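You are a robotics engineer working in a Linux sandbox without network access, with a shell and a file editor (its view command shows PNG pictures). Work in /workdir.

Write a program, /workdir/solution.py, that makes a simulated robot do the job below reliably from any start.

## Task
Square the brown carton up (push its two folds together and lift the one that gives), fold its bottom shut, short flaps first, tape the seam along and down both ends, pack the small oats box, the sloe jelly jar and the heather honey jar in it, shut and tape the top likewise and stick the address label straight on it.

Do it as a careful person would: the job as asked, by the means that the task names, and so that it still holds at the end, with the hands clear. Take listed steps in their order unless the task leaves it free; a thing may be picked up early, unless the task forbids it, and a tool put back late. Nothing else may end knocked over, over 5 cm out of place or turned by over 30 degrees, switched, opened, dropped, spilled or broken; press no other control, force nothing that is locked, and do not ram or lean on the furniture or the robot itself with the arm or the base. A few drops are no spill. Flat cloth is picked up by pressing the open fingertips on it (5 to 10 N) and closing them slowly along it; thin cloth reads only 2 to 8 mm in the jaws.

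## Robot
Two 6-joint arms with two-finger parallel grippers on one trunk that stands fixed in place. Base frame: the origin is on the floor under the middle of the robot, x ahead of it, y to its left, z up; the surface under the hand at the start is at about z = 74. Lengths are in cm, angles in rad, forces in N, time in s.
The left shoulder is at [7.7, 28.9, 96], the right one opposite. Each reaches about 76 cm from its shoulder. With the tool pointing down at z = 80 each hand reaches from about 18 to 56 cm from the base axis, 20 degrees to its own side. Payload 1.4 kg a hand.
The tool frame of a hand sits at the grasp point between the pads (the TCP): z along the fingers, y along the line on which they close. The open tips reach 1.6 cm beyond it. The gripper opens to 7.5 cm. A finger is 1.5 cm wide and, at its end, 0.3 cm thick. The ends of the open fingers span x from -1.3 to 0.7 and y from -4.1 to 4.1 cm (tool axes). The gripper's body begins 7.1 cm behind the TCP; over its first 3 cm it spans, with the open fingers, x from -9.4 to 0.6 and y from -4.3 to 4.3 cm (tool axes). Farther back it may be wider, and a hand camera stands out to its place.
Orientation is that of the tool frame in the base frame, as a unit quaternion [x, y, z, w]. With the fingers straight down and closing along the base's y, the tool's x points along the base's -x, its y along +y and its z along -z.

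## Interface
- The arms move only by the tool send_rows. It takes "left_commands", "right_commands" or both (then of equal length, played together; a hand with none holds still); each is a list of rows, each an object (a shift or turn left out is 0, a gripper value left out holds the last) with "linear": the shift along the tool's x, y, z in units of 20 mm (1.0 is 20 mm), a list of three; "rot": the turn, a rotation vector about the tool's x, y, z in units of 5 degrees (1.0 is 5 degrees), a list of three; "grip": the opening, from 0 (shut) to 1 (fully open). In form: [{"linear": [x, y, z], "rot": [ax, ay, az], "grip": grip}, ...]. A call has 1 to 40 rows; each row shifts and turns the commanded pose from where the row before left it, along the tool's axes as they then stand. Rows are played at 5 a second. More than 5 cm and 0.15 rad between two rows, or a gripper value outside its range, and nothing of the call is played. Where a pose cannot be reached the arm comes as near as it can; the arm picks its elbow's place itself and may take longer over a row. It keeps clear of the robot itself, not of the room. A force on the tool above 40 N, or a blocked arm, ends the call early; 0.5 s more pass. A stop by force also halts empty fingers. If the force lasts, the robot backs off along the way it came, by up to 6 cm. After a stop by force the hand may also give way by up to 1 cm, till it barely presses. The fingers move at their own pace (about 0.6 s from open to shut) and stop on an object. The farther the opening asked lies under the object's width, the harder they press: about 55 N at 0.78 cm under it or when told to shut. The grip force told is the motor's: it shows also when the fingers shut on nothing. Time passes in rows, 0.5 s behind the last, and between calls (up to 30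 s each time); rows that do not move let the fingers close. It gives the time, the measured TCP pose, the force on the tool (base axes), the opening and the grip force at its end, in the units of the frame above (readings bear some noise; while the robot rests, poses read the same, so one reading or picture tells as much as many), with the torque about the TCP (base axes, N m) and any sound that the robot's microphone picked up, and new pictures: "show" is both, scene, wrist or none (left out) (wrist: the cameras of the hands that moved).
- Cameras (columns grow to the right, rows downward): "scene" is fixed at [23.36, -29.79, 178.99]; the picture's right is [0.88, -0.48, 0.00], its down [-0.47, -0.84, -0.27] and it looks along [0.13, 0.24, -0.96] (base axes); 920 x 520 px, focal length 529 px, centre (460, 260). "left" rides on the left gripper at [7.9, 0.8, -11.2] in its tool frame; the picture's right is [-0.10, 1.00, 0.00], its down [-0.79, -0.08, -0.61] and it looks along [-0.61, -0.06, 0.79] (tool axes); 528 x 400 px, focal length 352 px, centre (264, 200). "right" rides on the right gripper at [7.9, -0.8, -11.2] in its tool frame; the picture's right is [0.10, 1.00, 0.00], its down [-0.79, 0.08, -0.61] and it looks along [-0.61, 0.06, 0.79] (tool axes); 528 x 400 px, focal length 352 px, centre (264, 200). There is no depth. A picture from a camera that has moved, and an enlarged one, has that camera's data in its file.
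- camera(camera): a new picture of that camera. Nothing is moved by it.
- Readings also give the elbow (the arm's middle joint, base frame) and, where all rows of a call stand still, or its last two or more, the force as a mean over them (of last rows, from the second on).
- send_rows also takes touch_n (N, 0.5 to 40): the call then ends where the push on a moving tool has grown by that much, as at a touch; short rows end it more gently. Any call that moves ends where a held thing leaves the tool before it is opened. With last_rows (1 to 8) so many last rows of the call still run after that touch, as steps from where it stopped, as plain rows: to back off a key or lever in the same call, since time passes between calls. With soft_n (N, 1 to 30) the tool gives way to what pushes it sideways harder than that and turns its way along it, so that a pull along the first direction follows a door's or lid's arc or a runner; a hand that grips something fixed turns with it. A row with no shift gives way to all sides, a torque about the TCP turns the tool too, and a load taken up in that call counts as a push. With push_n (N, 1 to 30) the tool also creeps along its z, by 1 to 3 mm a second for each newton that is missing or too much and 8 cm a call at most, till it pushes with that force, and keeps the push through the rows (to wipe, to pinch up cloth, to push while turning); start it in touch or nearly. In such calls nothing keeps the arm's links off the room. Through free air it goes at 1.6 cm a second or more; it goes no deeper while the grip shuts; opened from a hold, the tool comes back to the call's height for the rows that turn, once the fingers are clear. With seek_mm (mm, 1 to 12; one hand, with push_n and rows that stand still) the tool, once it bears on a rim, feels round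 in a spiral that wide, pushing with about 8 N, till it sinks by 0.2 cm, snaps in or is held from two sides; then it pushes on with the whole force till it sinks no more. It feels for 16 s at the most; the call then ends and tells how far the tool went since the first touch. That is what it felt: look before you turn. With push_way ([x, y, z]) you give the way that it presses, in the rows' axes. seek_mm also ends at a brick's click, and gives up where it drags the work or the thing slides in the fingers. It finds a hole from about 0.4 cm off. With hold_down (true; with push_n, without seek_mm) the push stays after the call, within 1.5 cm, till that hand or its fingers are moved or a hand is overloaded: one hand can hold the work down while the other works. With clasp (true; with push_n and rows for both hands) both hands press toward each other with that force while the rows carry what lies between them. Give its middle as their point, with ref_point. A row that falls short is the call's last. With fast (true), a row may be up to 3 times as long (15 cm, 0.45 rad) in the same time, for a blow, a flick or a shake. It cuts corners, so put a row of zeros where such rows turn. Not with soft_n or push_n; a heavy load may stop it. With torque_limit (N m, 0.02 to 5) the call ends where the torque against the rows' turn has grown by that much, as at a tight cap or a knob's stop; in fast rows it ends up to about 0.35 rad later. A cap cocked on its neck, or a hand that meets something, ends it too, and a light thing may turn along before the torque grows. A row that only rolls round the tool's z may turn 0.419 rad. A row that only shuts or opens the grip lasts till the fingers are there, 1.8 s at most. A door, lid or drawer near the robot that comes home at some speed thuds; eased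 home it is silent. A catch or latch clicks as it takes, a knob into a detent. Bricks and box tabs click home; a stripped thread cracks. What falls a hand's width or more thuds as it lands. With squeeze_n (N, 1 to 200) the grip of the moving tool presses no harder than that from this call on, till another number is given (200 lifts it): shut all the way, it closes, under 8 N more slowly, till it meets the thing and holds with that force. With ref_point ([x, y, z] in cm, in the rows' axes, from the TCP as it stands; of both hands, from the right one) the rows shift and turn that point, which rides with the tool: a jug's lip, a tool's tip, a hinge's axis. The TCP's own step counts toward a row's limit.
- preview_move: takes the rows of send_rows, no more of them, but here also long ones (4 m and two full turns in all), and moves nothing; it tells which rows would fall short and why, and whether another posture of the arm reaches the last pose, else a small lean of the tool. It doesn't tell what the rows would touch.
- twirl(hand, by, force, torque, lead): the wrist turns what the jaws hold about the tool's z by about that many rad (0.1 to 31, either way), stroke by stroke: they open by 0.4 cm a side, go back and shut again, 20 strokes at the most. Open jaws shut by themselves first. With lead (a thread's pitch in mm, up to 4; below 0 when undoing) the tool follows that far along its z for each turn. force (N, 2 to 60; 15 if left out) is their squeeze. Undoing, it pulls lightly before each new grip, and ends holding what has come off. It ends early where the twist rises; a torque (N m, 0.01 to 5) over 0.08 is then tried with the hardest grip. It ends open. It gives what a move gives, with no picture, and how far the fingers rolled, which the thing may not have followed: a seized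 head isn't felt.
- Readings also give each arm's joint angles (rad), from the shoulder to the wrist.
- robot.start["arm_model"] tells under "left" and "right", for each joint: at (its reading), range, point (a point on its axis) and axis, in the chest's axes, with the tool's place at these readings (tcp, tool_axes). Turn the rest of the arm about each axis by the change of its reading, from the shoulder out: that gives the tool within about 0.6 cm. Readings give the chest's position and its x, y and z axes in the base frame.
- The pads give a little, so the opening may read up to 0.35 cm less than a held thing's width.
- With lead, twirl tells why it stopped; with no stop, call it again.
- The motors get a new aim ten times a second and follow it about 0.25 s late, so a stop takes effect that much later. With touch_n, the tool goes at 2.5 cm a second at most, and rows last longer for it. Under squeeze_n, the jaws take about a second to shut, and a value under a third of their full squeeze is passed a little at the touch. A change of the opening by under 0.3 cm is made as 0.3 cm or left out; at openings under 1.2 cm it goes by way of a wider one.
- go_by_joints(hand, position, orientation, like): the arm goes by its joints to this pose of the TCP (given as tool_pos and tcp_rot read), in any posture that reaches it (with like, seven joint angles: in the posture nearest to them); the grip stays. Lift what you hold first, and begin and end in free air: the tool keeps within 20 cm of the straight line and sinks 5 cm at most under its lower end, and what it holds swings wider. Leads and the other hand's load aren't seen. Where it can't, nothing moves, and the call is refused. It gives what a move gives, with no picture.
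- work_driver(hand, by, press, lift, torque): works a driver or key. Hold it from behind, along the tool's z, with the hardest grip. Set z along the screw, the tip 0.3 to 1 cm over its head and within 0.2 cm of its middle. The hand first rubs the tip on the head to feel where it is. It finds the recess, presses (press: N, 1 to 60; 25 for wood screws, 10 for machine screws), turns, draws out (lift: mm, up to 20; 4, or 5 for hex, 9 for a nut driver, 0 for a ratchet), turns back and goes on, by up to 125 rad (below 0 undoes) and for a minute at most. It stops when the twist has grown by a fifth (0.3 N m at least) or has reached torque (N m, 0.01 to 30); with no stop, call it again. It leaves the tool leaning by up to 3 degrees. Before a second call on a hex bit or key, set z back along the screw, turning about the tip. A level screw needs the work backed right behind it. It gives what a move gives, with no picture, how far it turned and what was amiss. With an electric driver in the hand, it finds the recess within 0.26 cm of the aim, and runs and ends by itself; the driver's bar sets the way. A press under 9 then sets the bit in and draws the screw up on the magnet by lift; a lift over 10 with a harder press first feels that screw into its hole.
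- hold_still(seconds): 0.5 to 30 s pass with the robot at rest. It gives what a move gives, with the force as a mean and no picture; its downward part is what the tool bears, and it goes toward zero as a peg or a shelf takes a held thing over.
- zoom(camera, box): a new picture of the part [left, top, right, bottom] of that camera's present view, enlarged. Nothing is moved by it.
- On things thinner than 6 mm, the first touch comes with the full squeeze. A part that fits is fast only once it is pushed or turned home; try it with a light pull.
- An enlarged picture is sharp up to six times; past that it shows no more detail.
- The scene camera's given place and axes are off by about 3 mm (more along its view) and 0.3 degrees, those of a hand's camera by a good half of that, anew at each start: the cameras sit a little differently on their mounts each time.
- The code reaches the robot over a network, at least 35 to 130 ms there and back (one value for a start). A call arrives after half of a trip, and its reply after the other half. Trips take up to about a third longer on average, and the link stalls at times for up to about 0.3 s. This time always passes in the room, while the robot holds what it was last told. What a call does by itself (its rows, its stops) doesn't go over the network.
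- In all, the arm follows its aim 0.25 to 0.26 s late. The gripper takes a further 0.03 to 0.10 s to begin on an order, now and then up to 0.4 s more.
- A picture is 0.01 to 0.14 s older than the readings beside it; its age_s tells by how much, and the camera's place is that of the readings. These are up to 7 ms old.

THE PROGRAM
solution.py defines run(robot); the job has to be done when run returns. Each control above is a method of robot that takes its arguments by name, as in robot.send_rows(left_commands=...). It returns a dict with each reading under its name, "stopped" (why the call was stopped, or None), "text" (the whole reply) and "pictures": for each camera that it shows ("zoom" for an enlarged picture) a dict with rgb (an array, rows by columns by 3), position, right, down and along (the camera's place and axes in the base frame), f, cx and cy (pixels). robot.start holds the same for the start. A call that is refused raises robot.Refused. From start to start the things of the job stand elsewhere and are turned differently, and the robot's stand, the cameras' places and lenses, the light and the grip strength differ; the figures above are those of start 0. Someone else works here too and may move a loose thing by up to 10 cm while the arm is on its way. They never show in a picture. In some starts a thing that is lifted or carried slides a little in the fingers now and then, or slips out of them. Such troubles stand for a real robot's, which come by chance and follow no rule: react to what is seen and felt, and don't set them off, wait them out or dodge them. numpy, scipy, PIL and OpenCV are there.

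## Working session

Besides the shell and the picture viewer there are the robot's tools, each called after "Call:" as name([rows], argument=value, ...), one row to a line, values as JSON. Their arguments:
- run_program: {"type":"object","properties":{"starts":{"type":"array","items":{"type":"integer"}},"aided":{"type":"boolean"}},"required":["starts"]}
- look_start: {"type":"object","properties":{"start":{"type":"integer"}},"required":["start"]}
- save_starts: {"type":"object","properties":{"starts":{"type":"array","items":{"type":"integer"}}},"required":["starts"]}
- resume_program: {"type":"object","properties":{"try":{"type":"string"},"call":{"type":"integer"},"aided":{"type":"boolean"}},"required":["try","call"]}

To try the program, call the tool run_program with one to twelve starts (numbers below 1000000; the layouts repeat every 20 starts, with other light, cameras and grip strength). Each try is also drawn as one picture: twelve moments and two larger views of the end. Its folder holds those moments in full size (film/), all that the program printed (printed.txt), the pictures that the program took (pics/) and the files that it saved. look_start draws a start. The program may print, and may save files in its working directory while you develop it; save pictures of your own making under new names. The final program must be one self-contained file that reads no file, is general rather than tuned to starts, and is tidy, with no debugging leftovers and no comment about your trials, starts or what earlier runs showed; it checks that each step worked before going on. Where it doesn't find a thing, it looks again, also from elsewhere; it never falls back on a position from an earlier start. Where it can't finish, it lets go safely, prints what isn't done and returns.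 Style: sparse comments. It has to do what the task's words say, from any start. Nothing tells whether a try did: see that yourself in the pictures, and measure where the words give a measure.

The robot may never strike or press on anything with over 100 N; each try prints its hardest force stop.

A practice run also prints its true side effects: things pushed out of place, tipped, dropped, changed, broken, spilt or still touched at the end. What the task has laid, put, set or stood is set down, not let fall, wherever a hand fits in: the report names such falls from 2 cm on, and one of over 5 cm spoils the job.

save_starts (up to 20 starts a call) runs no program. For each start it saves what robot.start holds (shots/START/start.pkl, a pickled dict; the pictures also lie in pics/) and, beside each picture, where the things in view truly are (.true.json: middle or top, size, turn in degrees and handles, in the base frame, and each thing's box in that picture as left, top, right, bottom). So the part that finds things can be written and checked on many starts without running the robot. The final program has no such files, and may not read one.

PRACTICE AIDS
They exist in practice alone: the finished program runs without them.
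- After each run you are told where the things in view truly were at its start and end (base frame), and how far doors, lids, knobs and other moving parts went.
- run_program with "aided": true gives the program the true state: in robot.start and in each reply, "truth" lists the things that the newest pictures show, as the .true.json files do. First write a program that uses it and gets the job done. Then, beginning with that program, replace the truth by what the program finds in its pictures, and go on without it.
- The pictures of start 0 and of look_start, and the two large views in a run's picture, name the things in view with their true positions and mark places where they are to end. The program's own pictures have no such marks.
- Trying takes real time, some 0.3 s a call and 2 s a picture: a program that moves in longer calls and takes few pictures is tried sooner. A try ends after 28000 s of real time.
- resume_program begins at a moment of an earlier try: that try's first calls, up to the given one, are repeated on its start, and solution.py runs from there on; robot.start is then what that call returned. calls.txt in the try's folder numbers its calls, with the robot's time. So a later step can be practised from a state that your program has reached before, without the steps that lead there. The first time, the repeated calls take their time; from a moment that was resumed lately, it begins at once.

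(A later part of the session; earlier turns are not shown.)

```bash
cd /workdir/dev; cat s_flaps.py
```

```text
# ---------------------------------------------------------------- folding an end shut

CREASE = {"left": 34, "right": 34, "front": 54, "back": 54}
LONG_FLAPS = "front", "back"
HOLD = 19
ACROSS = {"left": "right", "right": "left", "front": "back", "back": "front"}


def touching(p, R, push):
    """Tool pose whose shut fingertips just meet a surface at p, pushing along `push`."""
    k = R.T @ unit(push)
    return tip(p, R, vec(-0.3 + 0.9 * np.clip(3 * k[0], -1, 1), 0.3 * np.clip(3 * k[1], -1, 1), 1.6))


def leaning(carton, hand, tilt):
    """Fingers down, camera toward the robot, and the hand leant to its own side."""
    return axes(-Z + math.tan(rad(tilt)) * SIDE[hand] * carton.a, x=-carton.b)


def on_flap(carton, name, along, r, angle, off=0.0):
    """A place on the flap's outer face and the way to push there."""
    middle, way, inward, _ = carton.wall(name)
    f = rad(angle)
    push = inward * math.cos(f) - carton.u * math.sin(f)
    return middle + HINGE[name] * carton.u + along * way + r * (carton.u * math.cos(f) + inward * math.sin(f)) - (BOARD + off) * push, push


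def raking(carton, hand, last, blocks, other=None):
    """The start, and the poses, ways to push and forces, of fingertips that fold a short flap in to this angle."""
    inward, name, variants = carton.wall(hand)[2], hand + " flap", []
    arc = (42, 6.2), (62, 5.9), (80, 5.5), (100, 5.1), (min(last, 128), 4.7), (last, 4.4)
    flaps = [block(*carton.but(**{hand: rad(a)}).panels()[name]) for a, _ in arc]
    for tilt, lean, roll in itertools.product((-2, 6, 14, 22), (-8, 0, 8, 18), (-60, -30, 0, 30, 60)):
        R = turn(carton.a, rad(lean)) @ leaning(carton, hand, tilt) @ turn(Z, rad(roll))
        way = [touching(p, turn(np.cross(Z, inward), rad(max(0, a - 135) / 3)) @ R, push) for a, r in arc for p, push in [on_flap(carton, hand, -4.5, r, a)]]
        cramped = max(0, -min(clearance(balls(hand, way[k])[TIPS:], [flaps[k]]) for k in (0, 2, 5)))
        start = touching(on_flap(carton, hand, -4.5, 4.8, 0, 2.0)[0], R, inward)
        variants.append((cramped + abs(tilt - 6) / 80 + abs(lean) / 80 + abs(roll) / 100, way + [start]))
    room, (cost, (*way, start)) = pick(hand, variants, blocks + carton.blocks(name), other=other)
    print('   rake', hand, round(room, 1), round(cost, 1))  #D
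    while clearance(balls(hand, start)[:-LINKS], [block(*carton.panels()[name])]) < 1.5:
        start = pose(-0.5 * inward) @ start
    return start, [(T, on_flap(carton, hand, 0, r, max(30, a - 12))[1], CREASE[hand] * min(1.25, 0.6 + a / 200) / r) for T, (a, r) in zip(way, arc)]


def pinching(carton, name, along, tilt, roll, deep=3.4):
    middle, way, inward, _ = carton.wall(name)
    p = middle + (HINGE[name] + FLAP - deep) * carton.u + along * way + (6 * math.sin(carton.flaps[name]) - BOARD / 2) * inward
    return tip(p, axes(-carton.u + math.tan(rad(tilt)) * way, x=roll * way))


def shearing_hands(now, spot, blocks):
    upright = standing(now.o, azimuth(now.a), STILTS, now.angle)
    states = [upright.but(**now.flaps)] + [upright.but(blend(upright.T, spot.T, s), a) for s, a in ((0.5, max(now.angle, rad(65))), (1, rad(90)), (1, rad(120)), (1, rad(146)))]
    rooms, holds = [], {}
    for h, name, places in (("left", "front", (-8.8, -7.5, -6, -4.5, -3)), ("right", "right", (0, -2, 2))):
        variants = []
        for tilt, roll, along in itertools.product((12, 24, 36, 44), (1, -1), places):
            way = [pinching(c, name, along, tilt, roll) for c in states]
            cramped = 2 * max(0, 0.8 - min(clearance(balls(h, way[0], w), states[0].blocks(name + " flap", name)) for w in (1, 2.2, 3.4)))
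            if holds:
                cramped += max(0, 1 - between(balls("left", holds["left"][-1]), balls(h, way[-1])))
            variants.append((abs(tilt - 24) / 60 + abs(along - places[0]) / 10 + cramped, way))
        room, (cost, holds[h]) = pick(h, variants, blocks)
        rooms.append(room - cost)
    return rooms + [min(between(balls("left", A), balls("right", B)) for A, B in zip(*holds.values()))], holds


# Flap angle, distance from the crease, share of the hand's lean, force and its angle.
PLOUGH = (22, 5.8, 0, 5.5, 42), (42, 6.5, 0, 7.5, 42), (58, 6.7, 0.1, 8.5, 45), (74, 6.4, 0.4, 10, 58), (90, 5.9, 0.8, 12, 76), (91, 4.5, 1, 15, 86)
# Flap angle, the hand's lean, its opening, distance from the crease and force.
HOOK = ((30, 30, BOARD, 4.6, 0), (50, 48, BOARD, 4.6, 2), (48, 28, 2.8, 5.9, 6.5), (61, 18, 3.4, 6.1, 8.5), (74, 8, 4.0, 6.0, 10.5), (86, -3, 4.5, 5.7, 12.5),
        (91, -3, 4.5, 5.2, 19))


def astride(carton, name, along, tilt, roll, angle, lean, opening, r):
    """Tool pose with the outer fingertip on a flap and the inner one beyond its edge."""
    _, way, inward, _ = carton.wall(name)
    up, across = (carton.u * math.cos(rad(a)) + inward * math.sin(rad(a)) for a in (lean, lean + 90))
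    return tip(on_flap(carton, name, along, r, angle)[0] + opening / 2 * across, axes(math.tan(rad(tilt)) * way - up, x=roll * way))


def back_hand(carton, blocks, deep):
    variants, flap = [], carton.blocks("back", "right flap")
    for tilt, roll, along, lean in itertools.product((-33, -22, -10, 0, 12), (1, -1), (5.7,) if deep else (3, 5), (0,) if deep else (0, 10, 20)):
        steps = (deg(carton.flaps['back']), lean, BOARD, 4.6), (0, 0, 4.0, -0.2) if deep else (lean, lean, BOARD, 4.6), *(step[:4] for step in HOOK)
        way = [astride(carton, "back", along + 2 * (roll > 0 and not deep), tilt, roll, *step) for step in steps]
        cramped = deep * max(0, -clearance(balls("right", way[1], 4.0)[2 * len(FINGER):], flap))
        variants.append((abs(tilt + 22) / 60 + lean / 25 + along / 20 + 2 * cramped, way[1:], way))
    return pick("right", variants, blocks, opening=3.0)


def front_hand(carton, blocks, other):
    sweep = [block(*carton.but(back=rad(a)).panels()["back flap"]) for a in (25, 45, 65)]
    variants = []
    for along, tilt, (first, last), roll in itertools.product((-3, -5, -7), (33, 42), ((0, 35), (8, 35), (0, 45), (0, 25)), (0, -20)):
        at = lambda s: turn(carton.a, rad(first + s * (last - first))) @ leaning(carton, "left", tilt) @ turn(Z, -s * rad(roll))
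        way = [touching(p, at(s), push) for a, r, s, *_ in PLOUGH for p, push in [on_flap(carton, "front", along, r, a)]]
        start = touching(on_flap(carton, "front", along, 5.8, deg(carton.flaps["front"]), 3.2)[0], at(0), carton.b)
        cramped = max(0, 0.8 - clearance(balls("left", way[-1]), sweep))
        variants.append((cramped + abs(along) / 15 + tilt / 60 + first / 15 + last / 100, [start] + way))
    return pick("left", variants, blocks, other=other)


def flaring_hand(carton, hand, name, along, most, blocks, other):
    """A fingertip bends the flap outward from within."""
    _, way, inward, _ = carton.wall(name)
    variants = []
    for tilt, lean, roll in itertools.product((0, 15, -15, 30, -30, 42, -42), (0, 10, -10, 22), (1, -1)):
        R = axes(math.tan(rad(tilt)) * way - math.tan(rad(lean)) * inward - Z, x=roll * way)
        steps = []
        for angle, r, off in ((0, 5.6, 2.5), (most / 3, 5.6, 0), (2 * most / 3, 5.4, 0), (most, 5.2, 0)):
            p, push = on_flap(carton, name, along, r, angle, -BOARD - off)
            steps.append((touching(p, R, -push), -push * (0 if off else (0.45 - angle / 110) * CREASE[name] / r)))
        variants.append((abs(tilt) / 60 + abs(lean) / 40, [T for T, _ in steps] + [backed(steps[0][0], 0, 3)], steps))
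    return pick(hand, variants, blocks + carton.blocks(name + " flap", name), other=other)


class Folder(Opener):
    def flare(self):
        """Bends the short flaps outward, to make room for the hand."""
        ways = {h: flaring_hand(self.carton, h, h, -2.5, -55, self.around(), None)[1][2] for h in SIDE}
        self.approach(**{h: ease(h, backed(way[0][0], 0, 4)) for h, way in ways.items()}, grips=SHUT)
        self.move(**{h: [pushing(h, T, force) for T, force in way] for h, way in ways.items()}, speed=8)
        self.move(**{h: [way[1][0], ease(h, backed(way[0][0], 0, 4))] for h, way in ways.items()}, speed=10)

    def spread(self):
        """Bends the long flaps outward, or the short ones would catch on them."""
        carton = self.carton
        room, (_, _, way) = flaring_hand(carton, "right", "back", 5, -25, self.around(), None)
        self.pinch("left", "front", np.vstack([balls("right", T) for T, _ in way]))
        held = self.at("left")
        hinge = carton.wall("front")[0] + HINGE["front"] * carton.u
        bent = lambda angle: ease("left", pose(hinge, turn(carton.a, rad(angle))) @ pose(-hinge) @ held)
        self.travel(right=ease("right", backed(way[0][0], 0, 4)), grips={"right": 0})
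        self.move(right=[pushing("right", T, force) for T, force in way], speed=8,
                  left=[pushing("left", bent(7 * k), -force * [1, 1, 0] - 2 * Z) for k, (_, force) in enumerate(way)])
        self.move(right=[way[1][0], ease("right", backed(way[0][0], 0, 4))], left=bent(7), speed=10)
        self.let_go("left")
        self.park()

    def shear(self, spot):
        """Both hands work the creases past square, so that the carton stays square."""
        room, holds = shearing_hands(self.carton, spot, self.around())
        print('   shear', np.round(room, 1))  #D
        self.approach(**{h: ease(h, backed(way[0], 4.5)) for h, way in holds.items()}, grips=dict.fromkeys(SIDE, 3.4))
        self.move(**{h: way[0] for h, way in holds.items()}, speed=8)
        self.nip(*SIDE)
        up = lambda T: backed(T, 0, 0.8)
        self.move(**{h: [up(T) for T in way] for h, way in holds.items()}, speed=10)
        self.move(**{h: [up(way[3]), up(way[2]), way[2]] for h, way in holds.items()}, speed=10)
        self.carton = spot
        self.let_go("left", "right")

    def pinch(self, hand, name, other):
        """Takes hold of the front flap or of the hand's short one, clear of the balls that the other hand will sweep."""
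        carton = self.carton
        way, places = (SIDE[hand], (-8, -9, -6.5, -5)) if name == "front" else (1, (-4.2,))
        variants = [(abs(tilt - 25) / 60 + abs(along - places[0]) / 8, [pinching(carton, name, way * along, way * tilt, roll)])
                    for tilt in (0, 10, 20, 32, 44) for roll in ((1, -1) if name == "front" else (-1,)) for along in places]
        room, (_, (T,)) = pick(hand, variants, self.around() + carton.blocks(name, name + " flap"), opening=4.5, other=other)
        print('   pinch', name, round(room,1))  #D
        self.approach(**{hand: ease(hand, backed(T, 4.5))}, grips={hand: 4.5})
        self.go(hand, T, speed=8)
        self.nip(hand)

    def rake(self, most, holder=None):
        """Folds short flaps in to these angles, past level so that they stay down. Tells which of them went along.
        The holder takes the first push in line, at the flap across; after that the folded flap keeps the carton square."""
        carton, ways, swept = self.carton, {}, None
        for hand, last in most.items():
            ways[hand] = raking(carton, hand, last, self.around(), swept)
            swept = np.vstack([balls(hand, T) for T, _, _ in ways[hand][1]])
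        if holder:
            self.pinch(holder, holder if carton.flaps[holder] < rad(12) else "front", swept)
        held = holder and self.at(holder)
        self.approach(**{h: ease(h, way[0]) for h, way in ways.items()}, grips=dict.fromkeys(ways, 0))
        moved = self.carton.T @ inv(carton.T)
        aside = {h: self.miss(h, moved @ way[0]) @ carton.b for h, way in ways.items()}
        more, brace, drift = dict.fromkeys(ways, -0.6), np.zeros(3), np.zeros(3)
        goal = lambda h, k: pose(drift + aside[h] * carton.b) @ moved @ ways[h][1][k][0]
        self.move(**{h: ease(h, pose(aside[h] * carton.b) @ moved @ way[0]) for h, way in ways.items()})
        if PEEK: self.peek()  #D
        for k in range(6):
            push = {h: way[1][k][1] for h, way in ways.items()}
            for _ in range(3):
                force = {h: (way[1][k][2] + more[h]) * push[h] for h, way in ways.items()}
                aims = {h: pushing(h, goal(h, k), force[h]) for h in ways}
                if holder:
                    aims[holder] = pushing(holder, held, brace - sum(force.values()) * [1, 1, 0] - 2 * Z)
                self.move(**aims, speed=10)
                if holder:
                    drift = -self.miss(holder, held) * [1, 1, 0]
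                lag = {h: self.miss(h, goal(h, k)) @ push[h] for h in ways}
                aside = {h: np.clip(0.5 * (aside[h] + self.miss(h, goal(h, k)) @ carton.b), -1, 1) for h in ways}
                print('   lag', k, *[round(v, 1) for v in (*lag.values(), *aside.values())], drift[:2].round(1))  #D
                if PEEK and _ == 0: self.peek()  #D
                more, brace = {h: np.clip(more[h] + (1.5 if lag[h] > 0 else 0.5) * lag[h], -2, 4) for h in ways}, 0.6 * brace - drift
                if max(lag.values()) < 0.8:
                    break
            if max(lag.values()) > (1.7 if k < 3 else 2.5):
                break
        back = {h: [goal(h, i) for i in range(min(k, 4), 0, -1)] or [ways[h][0]] for h in ways}
        self.move(**{h: way + [ease(h, backed(way[-1], 0, 4))] for h, way in back.items()}, **{holder: held} if holder else {}, speed=15)
        done = [h for h in most if k == 5 and -2.8 < lag[h] < 1.5]
        self.carton = self.carton.but(**{h: rad(min(88, 0.6 * (most[h] - 11))) for h in done})
        if holder:
            self.let_go(holder)
        return done

    def fold_long(self):
        """The right hand stands astride the back flap and keeps the short flap under it down;
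        the left ploughs the front flap down with its sloped side and keeps it there."""
        carton, fixed = self.carton, self.around()
        deep = carton.flaps["right"] < rad(84)
        room, (_, _, back) = back_hand(carton, fixed, deep)
        print('   back', round(room, 1))  #D
        room, (_, front) = front_hand(carton, fixed, np.vstack([balls("right", T, 4 if deep else 3) for T in back[1:]]))
        print('   front', round(room, 1))  #D
        self.travel(left=ease("left", pose(-3 * carton.a - carton.b) @ front[0]), grips={"left": 0})
        self.travel(right=ease("right", backed(back[0], 4.5)), grips={"right": 4.5})
        self.go("right", back[0], speed=8)
        down = -(9 if deep else 2) * Z
        if deep:
            self.go("right", [blend(back[0], back[1], 0.4), pushing("right", back[1], down)], grip=4.0, speed=6)
        else:
            self.go("right", back[1], grip=0, rest=3, squeeze_n=25)
        self.go("left", ease("left", front[0]), speed=10)
        held, more, drift = self.at("right"), 0.0, np.zeros(3)
        k = min(3, sum(rad(a) < carton.flaps["front"] for a, *_ in PLOUGH))
        while k < len(PLOUGH):
            a, r, _, force, way = PLOUGH[k]
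            push = on_flap(carton, "front", 0, r, way)[1]
            self.move(left=pushing("left", pose(drift) @ front[k + 1], (force + more) * push), speed=8,
                      right=pushing("right", back[1], down - drift - (force + more) * push * [1, 1, 0]))
            drift = -self.miss("right", held) * [1, 1, 0]
            lag, slid = np.array([push, np.cross(carton.a, push)]) @ self.miss("left", pose(drift) @ front[k + 1])
            print('   plough', a, round(lag, 1), round(slid, 1), drift[:2].round(1), round(more, 1))  #D
            if PEEK: self.peek()  #D
            k, more = (k + 1, more) if max(lag, slid) < 1.5 else (max(0, k - 1), more + 1.5)
            if more > 5:
                raise Amiss("the front flap does not go down")
        if deep:
            self.go("right", back[0], speed=8)
            self.jaws("right", 0, squeeze_n=25)
            if PEEK: self.peek(); print('      miss', self.miss('right', back[0]), self.force('right'), self.width('right'))  #D
        held, more, drift = self.at("left"), 0.0, np.zeros(3)
        for T, (a, _, opening, r, force) in zip(back[2:], HOOK):
            push, pinched = on_flap(carton, "back", 0, r, a - 8)[1], opening < 1
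            if not pinched and self.width("right") < 1:
                self.jaws("right", opening)
            for _ in range(3):
                self.move(left=pushing("left", front[-1], -15 * Z - drift - 0.5 * (force + more) * push * [1, 1, 0]), speed=8,
                          right=pushing("right", pose(drift) @ T, min(19, force + more) * push), grips={"right": 0 if pinched else opening})
                drift = -self.miss("left", held) * [1, 1, 0]
                lag = self.miss("right", pose(drift) @ T) @ push
                print('   hook', a, round(lag, 1), self.miss("right", pose(drift) @ T).round(1), drift[:2].round(1), round(more, 1))  #D
                if PEEK: self.peek()  #D
                if pinched or a > 80 or lag < 0.6:
                    break
                more = min(5, more + 1.5 * lag)
        if abs(self.miss("right", pose(drift) @ T) @ carton.b) > 2.2:
            raise Amiss("the back flap does not go down")
        self.carton = carton.but(**dict.fromkeys(HINGE, math.pi / 2))

    def hold_shut(self):
        """The left hand's open fingers press both long flaps down."""
        carton = self.carton
        variants = [(abs(tilt - 30) / 40, [astride(carton, "front", -6, tilt, -1, 90, 0, 5.0, 5.0)]) for tilt in (20, 30, 40)]
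        room, (_, (shut,)) = pick("left", variants, self.around(), opening=5.0, other=self.cloud("right"))
        print('   hold', round(room, 1))  #D
        ridge = FLAP * max(0, *(math.cos(carton.flaps[name]) for name in LONG_FLAPS))
        self.travel(left=ease("left", backed(shut, 0, 3 + ridge)), grips={"left": 5.0 + ridge / 2})
        self.go("left", backed(shut, 0, 0.5), speed=8)
        self.go("left", pushing("left", shut, -HOLD * Z), grip=5.0, speed=8)
        self.carton, self.pressing = carton.but(**dict.fromkeys(HINGE, math.pi / 2)), shut
        print('   held shut', self.miss('left', shut))  #D
        if PEEK: self.peek()  #D
        if abs(self.miss("left", shut) @ carton.b) > 1.7:
            raise Amiss("the long flaps are not held down")

    def stands_up(self, name):
        """Whether the latest views show card where this flap would stand out from the shut carton."""
        c = self.carton
        hull = boxes([(frame, size + 1.6) for frame, size in c.panels().values()])
        for angle in (0, 15, 30):
            points, found = np.array([on_flap(c, name, along, r, angle)[0] for along in range(-9, 10, 2) for r in (4.5, 6.5)]), []
            for view in self.views:
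                uv = project(view.pic, points)
                found += [*view.read("brown", uv)[view.clear(uv, (points - view.eye) @ view.pic["along"]) & (view.cast(uv, *hull)[1] < 0)]]
            print('   stands', name, angle, len(found), round(np.mean(found or [0]), 2))  #D
            if len(found) > 5 and np.mean(found) > 0.75:
                return True
        return False

    def lift_off(self, hand):
        self.go(hand, [pushing(hand, self.at(hand), -3 * Z), ease(hand, backed(self.at(hand), 0, 4))], speed=10)
```

```bash
cd /workdir/dev; cat s_tape.py s_pack.py s_label.py
```

```text
# ---------------------------------------------------------------- taping

def gun_at(p, way, slope):
    """The gun with its roller at p; its handle leans by `slope` the way that it goes."""
    u, v = -Z * math.cos(rad(slope)) - way * math.sin(rad(slope)), Z * math.sin(rad(slope)) - way * math.cos(rad(slope))
    return tip(p, np.column_stack([u, v, np.cross(u, v)]), ROLLER)


class Taper(Carrier):
    cradle = None

    def wielding(self, gun, force=0 * Z):
        hold = self.held["right"][1]
        roller = apply(inv(hold), ROLLER)
        return self.bearing("right", ease("right", gun @ hold, roller), (force, roller))

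    def take_gun(self):
        """Where the wrist can't turn as far as the handle lies, the jaws turn the gun the rest of the way."""
        about = lambda k: pose(GRIP[:3, 3], turn(Z, rad(k)) @ GRIP[:3, :3])
        self.take("right", "gun", [(abs(k) / 12, about(k)) for k in range(0, 29, 4)], GRIP)
        found = self.taken @ inv(GRIP)
        if self.cradle is None or gap(found, self.cradle)[0] > 2.5:
            self.cradle = found

    def put_gun(self):
        self.put("right", (*self.cradle[:2, 3], azimuth(self.cradle[:3, 0])))

    def roll(self, *steps):
        """Takes the roller through (along, up, slope, force along, force up) steps."""
        c = self.carton
        self.go("right", [self.wielding(gun_at(c.o + a * c.a + u * c.u + self.aside * c.b, -c.a, slope), fa * c.a + fu * c.u) for a, u, slope, fa, fu in steps], speed=4)
        roller = apply(inv(c.T) @ self.at("right") @ inv(self.held["right"][1]), ROLLER)
        self.aside = np.clip(self.aside - 0.6 * roller[1], -1.5, 1.5)
        self.report_gun(roller)  #D
        return roller

    def stroke(self):
        """Tapes up the right end and along the seam, while the left hand holds the carton till the tape does.
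        Pressed against the end, the roller runs over the corner by itself; the left hand leans against it, or the carton would tip."""
        c, top, end = self.carton, HINGE["front"] + BOARD + WHEEL, LONG + BOARD + WHEEL
        low, self.aside = top - WHEEL - 5.8, 0.0
        self.travel(right=ease("right", gun_at(c.o + (end + 6) * c.a + low * c.u, -c.a, -8) @ self.held["right"][1]))
        self.check_hold("right")
        self.carton = self.glance(loose=1.0, bend=0.02) or c
        self.roll((end + 2, low, -8, 0, 0))
        self.go("left", pushing("left", self.pressing, 3.5 * c.a - HOLD * Z), speed=6)
        wall = self.roll((end, low, -8, -5, 0), (end, top - 2.4, -8, -5, 0.5))[0]
        for up in np.arange(top - 1.6, top + 3, 0.7):
            along, _, height = self.roll((end, up, -6, -4.2, 0.5))
            if along < wall - 1.0 and height > top - 1.5:
                break
        top = np.clip(height, top - 1.2, top + 0.4)
        self.roll((min(along, 10), top, -3, -1, -5), (4, top, 5, -1, -6))
        self.lift_off("left")
        self.park("left")
        self.roll((-8, top, 5, -0.3, -6))
        self.roll((-8, top + 4, 3, 0, 0), (-8, top + 12, 0, 0, 0))

    def taped(self):
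        """Whether tape lies down the right end and along the top."""
        c, top = self.carton, HINGE["front"] + BOARD
        views, found = self.views_of(c.o + 5 * c.a, 36), []
        for normal, places in ((c.a, [(LONG + BOARD, top - d) for d in (1, 2, 3)]), (c.u, [(a, top) for a in range(-5, 10, 2)])):
            for a, u in places:
                points = c.o + a * c.a + u * c.u + np.outer((-1.2, 1.2, -5, 5), c.b)
                steps = []
                for view in views:
                    uv, facing = project(view.pic, points), unit(view.eye - points[0]) @ normal
                    if facing > 0.18 and view.clear(uv, (points - view.eye) @ view.pic["along"]).all():
                        warm, gloss = (view.read(layer, uv) @ (0.5, 0.5, -0.5, -0.5) for layer in ("warm", "light"))
                        steps.append(abs(warm) + max(0, gloss))
                found.append(max(steps, default=np.nan))
        print('   tape', np.round(found, 1))  #D
        return np.sum(np.less(found[:3], 0.13)) < 2 and np.sum(np.less(found[3:], 0.13)) < 2


# ---------------------------------------------------------------- turning the carton

def spinning_hands(carton, spot, by, blocks):
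    """Two fingertips that turn the carton from opposite walls as they take it to the spot."""
    states = [carton.but(pose(carton.o + s * (vec(*spot[:2], carton.o[2]) - carton.o), turn(Z, s * by) @ carton.T[:3, :3])) for s in np.linspace(0, 1, 7)]
    plans = []
    for walls in itertools.permutations(HINGE, 2):
        if ACROSS[walls[0]] != walls[1]:
            continue
        rooms, ways = [], {}
        for hand, name in zip(SIDE, walls):
            variants = []
            for roll, tilt, lean in itertools.product((1, -1), (0.2, 0.45, 0.7), (0, 0.45, -0.45)):
                way = []
                for c in states:
                    middle, _, inward, half = c.wall(name)
                    along = np.cross(inward, Z)
                    p = middle + math.copysign(half - 2, by) * along + 2.8 * Z - BOARD * inward
                    way.append((touching(p, axes(tilt * inward + lean * along - Z, x=roll * along), inward), inward))
                cramped = max(0, 1.2 - margin(hand, way[0][0], worked=carton.blocks()))
                variants.append((tilt + abs(lean) + cramped, [T for T, _ in way[::2]], way))
            room, (cost, _, ways[hand]) = pick(hand, variants, blocks)
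            rooms.append(room - cost)
        rooms += [between(balls("left", A), balls("right", B)) - 1.5 for (A, _), (B, _) in zip(*ways.values())]
        plans.append((min(rooms), ways, states[-1]))
    return max(plans, key=lambda plan: plan[0])


def tumbled(carton, spot, s):
    """The carton part of the way through a quarter turn that takes its top away from the robot and its middle to the spot."""
    local = apply(inv(carton.T), carton.cloud()[:, :3])
    middle = (local.min(0) + local.max(0)) / 2
    yaw = turn(Z, s * wrap(FACING - azimuth(carton.a)))
    at = (1 - s) * apply(carton.T, middle) + s * vec(*spot, 0)
    c = carton.but(tip(at, yaw @ turn(carton.a, -s * math.pi / 2) @ carton.T[:3, :3], middle))
    return c.but(pose((TABLE + BOARD / 2 - c.cloud()[:, 2].min()) * Z) @ c.T)


def clasping_hands(carton, spot, blocks):
    """Fingertips on the end walls, which hold only with their broad edge. They turn with the carton as far as they can."""
    parts = np.linspace(0, 1, 7)
    states, pivot = [tumbled(carton, spot, s) for s in parts], (0, -1.5, -1.2) if carton.u[2] > 0.5 else (0, 0, 2.4)
    plans = []
    for sweep in (90, 75, 60):
        rooms, ways = [], {}
        for hand in SIDE:
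            variants = []
            for slope, first, roll in itertools.product((47, 41, 55), range(10, 86, 10), (1, -1)):
                way = []
                for c, s in zip(states, parts):
                    inward, down = SIDE[hand] * c.a, turn(c.a, rad(first - min(sweep, 90 * s))) @ -Z
                    R = axes(math.cos(rad(slope)) * inward + math.sin(rad(slope)) * down, x=roll * np.cross(inward, down))
                    way.append(touching(apply(c.T, pivot) - (LONG + BOARD) * inward, R, inward))
                cramped = max(0, 1.6 - min(margin(hand, way[k], worked=states[k].blocks()) for k in (0, 6)))
                variants.append((abs(slope - 49) / 20 + abs(first - sweep / 2) / 150 + cramped, way, way))
            room, (cost, _, ways[hand]) = pick(hand, variants, blocks, 2.5)
            rooms.append(room - cost)
        plans.append((min(rooms) + sweep / 25, ways, states))
        print('   clasp', sweep, np.round(rooms, 1))  #D
        if min(rooms) > 1.4:
            break
    return max(plans, key=lambda plan: plan[0])[1:]


class Turner(Taper):
    def tumble(self, spot):
        ways, states = clasping_hands(self.carton, spot, self.around())
        off = lambda h, k, up=0: ease(h, pose(up * Z - 2.5 * SIDE[h] * states[k].a) @ ways[h][k])
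        hold = lambda h, k, up, lift: pushing(h, ease(h, backed(ways[h][k], 0, up)), 9 * SIDE[h] * states[k].a + lift * Z)
        self.approach(**{h: off(h, 0, 2) for h in SIDE}, grips=SHUT)
        self.move(**{h: [off(h, 0), ways[h][0], hold(h, 0, 0, 0)] for h in SIDE}, speed=7)
        if PEEK: self.peek()  #D
        self.maybe = [states[-1], self.carton]
        self.move(**{h: [hold(h, k, 1.6, 0.7) for k in range(6)] for h in SIDE}, speed=8, spin=0.4)
        if PEEK: self.peek()  #D
        self.move(**{h: hold(h, 6, -0.6, -1) for h in SIDE}, speed=5)
        if PEEK: self.peek()  #D
        self.move(**{h: [backed(ways[h][6], 0, -0.3), off(h, 6), off(h, 6, 3)] for h in SIDE}, speed=7)
        self.carton = states[-1]
        self.park()

    def spin(self, spot, by):
        """Turns the carton by this angle, or by the part of it that the hands have room for."""
        plans = []
        for part in (1, 0.75, 0.55, 0.35):
            plans.append(spinning_hands(self.carton, spot, part * by, self.around()))
            if plans[-1][0] > 0.3:
                break
        room, ways, after = max(plans, key=lambda plan: plan[0])
        print('   spin', round(deg(by)), part, round(room, 1))  #D
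        self.approach(**{h: ease(h, pose(4 * Z - 2 * way[0][1]) @ way[0][0]) for h, way in ways.items()}, grips=SHUT)
        self.move(**{h: [pose(-2 * way[0][1]) @ way[0][0]] + [pushing(h, T, 0.8 * inward) for T, inward in way] for h, way in ways.items()}, speed=8)
        self.move(**{h: [ease(h, pose(up * Z - 2.5 * way[-1][1]) @ way[-1][0]) for up in (0, 5)] for h, way in ways.items()}, speed=10)
        self.look(after, loose=3.0, bend=0.02)


# ---------------------------------------------------------------- packing

BERTHS = {"oats": (1.5, 4.2), "sloe": (6.6, -3.4), "honey": (-0.4, -3.4)}
FLOOR = -4.5


def stowing(carton, name, blocks):
    """For the best holds that get the thing to its berth: the cost, and the berth with the lean that keeps the hand off the flaps."""
    (a, b), found = BERTHS[name], []
    for tilt in (0, -8, -16, -24, -32):
        variants, hold = [], holding(name, tilt)
        for lean in (6, 9, 12, 15, 18):
            berth = carton.T @ pose((a, b, FLOOR + GOODS[name][1] / 2 * math.sin(rad(lean))), turn(X, math.copysign(rad(lean), b)))
            variants.append((lean / 60, [berth @ pose(d * Z) @ hold for d in (0, 3, 6)], berth))
        room, (cost, _, berth) = pick("left", variants, blocks + carton.blocks(), opening=5.0)
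        found.append((abs(tilt) / 90 + cost + 1 - room, hold, berth))
    return [f for f in found if f[0] < min(f[0] for f in found) + 0.4]


def any_hold(name, rolls=None):
    rolls = rolls or ((0, 8, -8) if name == "oats" else (0, 8, -8, 15, -15))
    return [(abs(tilt) / 40 + abs(roll) / 10, holding(name, tilt, roll)) for tilt in (0, -16, 16, -32, 30, -45) for roll in rolls]


class Packer(Turner):
    def in_way(self, name, x, swept, carton):
        """By how much a thing at x lacks room: from the carton's way, or for the hand that is to pack it."""
        lack = 1.5 - clearance(swept, [block(*part) for part in lay(x, LOOKS[name][3])])
        if lack > 0:
            return lack
        holds = [(cost, hold) for cost, hold, _ in self.holds[name]]
        return 1.0 - self.grasp("left", name, x, holds, self.around(name) + carton.blocks())[0]

    def fetch(self, name, cramped):
        """Draws a box that lies too far off to where the hand has more room to take it, if there is such a place."""
        x, blocks = self.places[name], self.around(name) + self.carton.blocks()
        ways = []
        for far, k in itertools.product(np.arange(6, 25, 1.5), np.radians(np.arange(140, 221, 10))):
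            places = [x + s * far * heading(k) for s in np.linspace(0, 1, 4)]
            room = min(clearance(np.column_stack([apply(on_table(p), OATS[:, :3]), OATS[:, 3]]), blocks) for p in places[1:])
            if room > 0:
                ways.append((min(room, self.grasp("left", name, places[-1], any_hold(name, [0]), blocks)[0]) - far / 30, places))
        room, places = max(ways, key=lambda way: way[0], default=(cramped, None))
        if room < cramped + 0.7:
            return False
        out = unit(places[0] - places[-1])
        hook = out * (1.2 + min(GOODS[name][:2] / 2 / np.abs(turn(Z, -x[2]) @ out + 1e-6)[:2])) + (TABLE + GOODS[name][2] - 0.3) * Z
        variants = [(tilt / 30, [tip(p * [1, 1, 0] + hook, turn(Z, rad(yaw)) @ turn(Y, -rad(tilt)) @ DOWN @ turn(Z, rad(roll))) for p in places])
                    for yaw in range(-60, 31, 10) for tilt in (40, 50, 56, 62, 68) for roll in (90, -90)]
        room, (_, way) = pick("left", variants, blocks)
        print('   fetch', places[-1], max(w[0] for w in ways), round(room, 1), way[0][:3,:3].round(2).tolist())  #D
        self.travel(left=ease("left", backed(way[0], 0, 3)), grips=SHUT)
        self.settle("left", ease("left", backed(way[0], 0, 3)), tries=1)
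        self.slide("left", way, 4.5)
        self.find(name, "left", places[-1])
        return True

    def make_room(self, flat):
        """Sets goods aside that are in the way of the work, or where they could not be packed from."""
        carton = standing(self.dock, FACING, UPRIGHT).but(left=-0.5, right=-0.5)
        self.holds = {name: stowing(carton, name, self.fixed()) for name in GOODS}
        swept = [flat.but(blend(self.carton.T, flat.T, s)).cloud() for s in (0.3, 0.65, 1)] if flat is not self.carton else []
        swept += [balls("left", opening_hands(flat, self.fixed(), self.edge)[1])[:-LINKS]]
        swept += [vec((*p, TABLE + 4, 15)) for p in (self.bench, self.dock, (self.bench + flat.wall("front")[0][:2]) / 2)]
        swept = np.vstack(swept)
        waiting = list(GOODS)
        while waiting:
            grasps = {name: self.grasp("left", name, self.places[name], any_hold(name), self.around(name) + self.carton.blocks()) for name in waiting}
            name = max(waiting, key=lambda name: min(1.0, grasps[name][0]) + self.places[name][1] / 100)
            waiting.remove(name)
            x, (room, _, hold) = self.places[name], grasps[name]
            if self.in_way(name, x, swept, carton) <= 0:
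                continue
            places = [vec(*p) for p in itertools.product(np.arange(max(22, self.edge + 5), 62, 2.5), np.arange(5, self.end - 4, 2.5))]
            if room < -0.3 and name == "oats" and self.fetch(name, room):
                return False
            for p in sorted(places, key=lambda p: math.dist(p, x[:2]) + math.dist(p, (34, 24))):
                if clearance(vec((*p, TABLE + 3, 7.0)), self.around(name) + self.carton.blocks()) < 0:
                    continue
                turns = [vec(*p, k) for k in np.radians(np.arange(-180, 180, 20))]
                room, (_, _, goal) = pick("left", [(abs(solve("left", on_table(t) @ hold)[0][5]), [on_table(t) @ hold], t) for t in turns], self.around(name), opening=OPENING)
                if room > 1 and self.in_way(name, goal, swept, carton) <= 0:
                    print('   move', name, x, goal)  #D
                    self.take("left", name, [(0, hold)])
                    self.put("left", goal)
                    break
            else: print('   ! no place for', name)  #D
        return True

    def stow(self, name):
        options = stowing(self.carton, name, self.around(name))
        self.take("left", name, [(cost, hold) for cost, hold, _ in options])
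        cost, hold, berth = next(o for o in options if o[1] is self.held["left"][1])
        berth = inv(self.carton.T) @ berth
        down = lambda shift, hold: [ease("left", self.carton.T @ pose(shift) @ berth @ pose(d * Z) @ hold, inv(hold)[:3, 3]) for d in (18.5, 14, 10, 7, 3, 0)]
        self.travel(left=down(0 * Z, hold)[0])
        print('   stow', name, round(cost, 1))  #D
        for a, b in ((0, 0), (-0.8, 0.6), (0.8, 0.6), (-1.5, -0.6)):
            hold = self.check_hold("left")
            self.look(hands=["right"], loose=1.0, bend=0.02)
            way = down(vec(a, b * np.sign(berth[1, 3]), 0), hold)
            self.go("left", [self.bearing("left", W) for W in way[:4]], speed=8)
            for now, then in zip(way[3:], way[4:]):
                self.settle("left", now, tries=1)
                self.go("left", then @ inv(now) @ self.aim["left"], speed=5)
            self.shift("left", -0.7 * Z, speed=4)
            short = self.at("left")[2, 3] - way[-1][2, 3]
            print('   short of the floor', round(short, 2), self.miss('left', way[-1]))  #D
            if PEEK: self.peek()  #D
            if short < 1.0:
                self.go("left", self.at("left"), grip=self.width("left") + 1.3, rest=2)
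                self.unload("left")
                return self.go("left", way[-2:0:-1], speed=10)
            self.go("left", [self.bearing("left", W) for W in way[-2::-1]], speed=10)
        raise Amiss(f"the {name} does not go down into the carton")


# ---------------------------------------------------------------- the label

LABEL, NIP, DROOP, PATCH = vec(11.4, 7.6, 0.02), 1.5, rad(40), -2.6


def nipping(p, way):
    return tip(p, axes(way * math.cos(rad(30)) - Z * math.sin(rad(30)), x=np.cross(way, Z)))


class Labeller(Packer):
    def take_label(self):
        def grasp(x):
            way = heading(x[2])
            return nipping(apply(on_table(x), (NIP - LABEL[0] / 2, 0, 7.5)), way), way
        for _ in range(4):
            before = self.places["label"]
            T, way = grasp(before)
            near = pose(Z - 4 * way) @ T
            self.travel(left=ease("left", backed(near, 0, 3)), grips={"left": 5.0})
            self.go("left", near, speed=8)
            self.settle("left", near, tries=1)
            self.find("label", "left")
            if np.abs((self.places["label"] - before) * (1, 1, 10)).max() < 2:
                break
            self.rise(5, ["left"])
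        T, way = grasp(self.places["label"])
        self.go("left", pose(-2.5 * way) @ T, grip=3.0, speed=5)
        self.go("left", T, speed=4)
        self.settle("left", T, tries=1, within=0.4)
        self.jaws("left", 0, squeeze_n=20)
        show(self, 'nipped', ('left',))  #D
        T = self.at("left")
        self.go("left", [ease("left", pose(up * Z - back * way) @ T) for back, up in ((1, 1.5), (3, 3), (6, 5), (10, 8))], speed=4)

    def label_in_hand(self, way):
        """How far the label reaches beyond the fingertips, how far it lies aside and how it is turned; None if it isn't there."""
        p = apply(self.at("left"), TIP)
        shape = lambda x: [(pose(p + x[3] * Z, turn(Z, azimuth(way)) @ turn(Y, x[4]) @ turn(Z, x[2])) @ pose((x[0] - LABEL[0] / 2, x[1], 0)), LABEL)]
        x, doubt, share = fit(self.views_of(p + 4 * way, 36, []), shape, (LABEL[0] - NIP, 0, 0, 0, DROOP), (0.7, 1, 0.15, 0.3, 0.2), "white", (2, 1.2, 0.7, 0.4))
        print('   label in hand', x, round(share, 2), doubt)  #D
        return x[:3] if share > 0.25 else None

    def lay_label(self):
        """The far end goes down first; a right fingertip holds it while the left hand draws off."""
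        c, top = self.carton, HINGE["front"] + BOARD
        at = lambda a, up, b=0.0: c.o + a * c.a + (b + PATCH) * c.b + (top + up) * Z
        reach, aside, skew = LABEL[0] - NIP, 0.0, 0.0

        def arc(angle):
            way = turn(Z, -skew) @ c.a
            return ease("left", nipping(at(LABEL[0] / 2 - reach * math.cos(rad(angle)), reach * math.sin(rad(angle)) + 0.4, -aside), way))
        self.travel(left=ease("left", backed(arc(45), 0, 4)))
        self.settle("left", ease("left", backed(arc(45), 0, 4)), tries=1)
        seen = self.label_in_hand(level(self.at("left")[:3, 2])[0])
        if seen is None:
            raise Amiss("the label is not in the fingers")
        reach, aside, skew = seen
        c = self.look(hands=["right"], loose=1.0, bend=0.01)
        for angle in (52, 42, 32, 20, 10, 0):
            self.go("left", arc(angle) @ inv(self.at("left")) @ self.aim["left"], speed=4)
        R = leaning(c, "right", 25)
        dab = lambda a, b, up, force=0: pushing("right", touching(at(a, up, b), R, -Z), -force * Z)
        self.travel(right=dab(3.5, 0, 4), grips={"right": 0})
        self.go("right", [dab(3.5, 0, 0.5), dab(3.5, 0, 0, 6), dab(3.5, 0, 1.5), dab(0.5, 0, 1.5), dab(0.5, 0, 0, 6)], speed=5)
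        self.go("left", backed(self.aim["left"], 0, 0.5), grip=1.3, rest=3)
        self.go("left", [pose(up * Z - back * c.a) @ self.aim["left"] for back, up in ((4, 0), (9, 4))], speed=4)
        self.park("left")
        way = [dab(0.5, 0, 1.5)]
        for a, b in ((-2, 0), (-4.6, -2.4), (-4.6, 2.4), (0, 2.4), (0, -2.4), (4.6, -2.4), (4.6, 2.4)):
            way += [dab(a, b, 1.8), dab(a, b, 0, 6), dab(a, b, 1.8)]
        self.go("right", way + [dab(4.6, 2.4, 5)], speed=7)
        self.park("right")

    def label_on_top(self):
        """The label's place on the carton's top and its turn from the seam, or None."""
        c = self.look(bend=0.01)
        shape = lambda x: [(c.T @ pose((x[0], x[1], HINGE["front"] + BOARD), turn(Z, x[2])), LABEL)]
        x, _, share = fit(self.views, shape, (0, PATCH, 0), (3, 3, 0.3), "white")
        print('   label on top', x, round(share, 2))  #D
        return x if share > 0.35 else None
```

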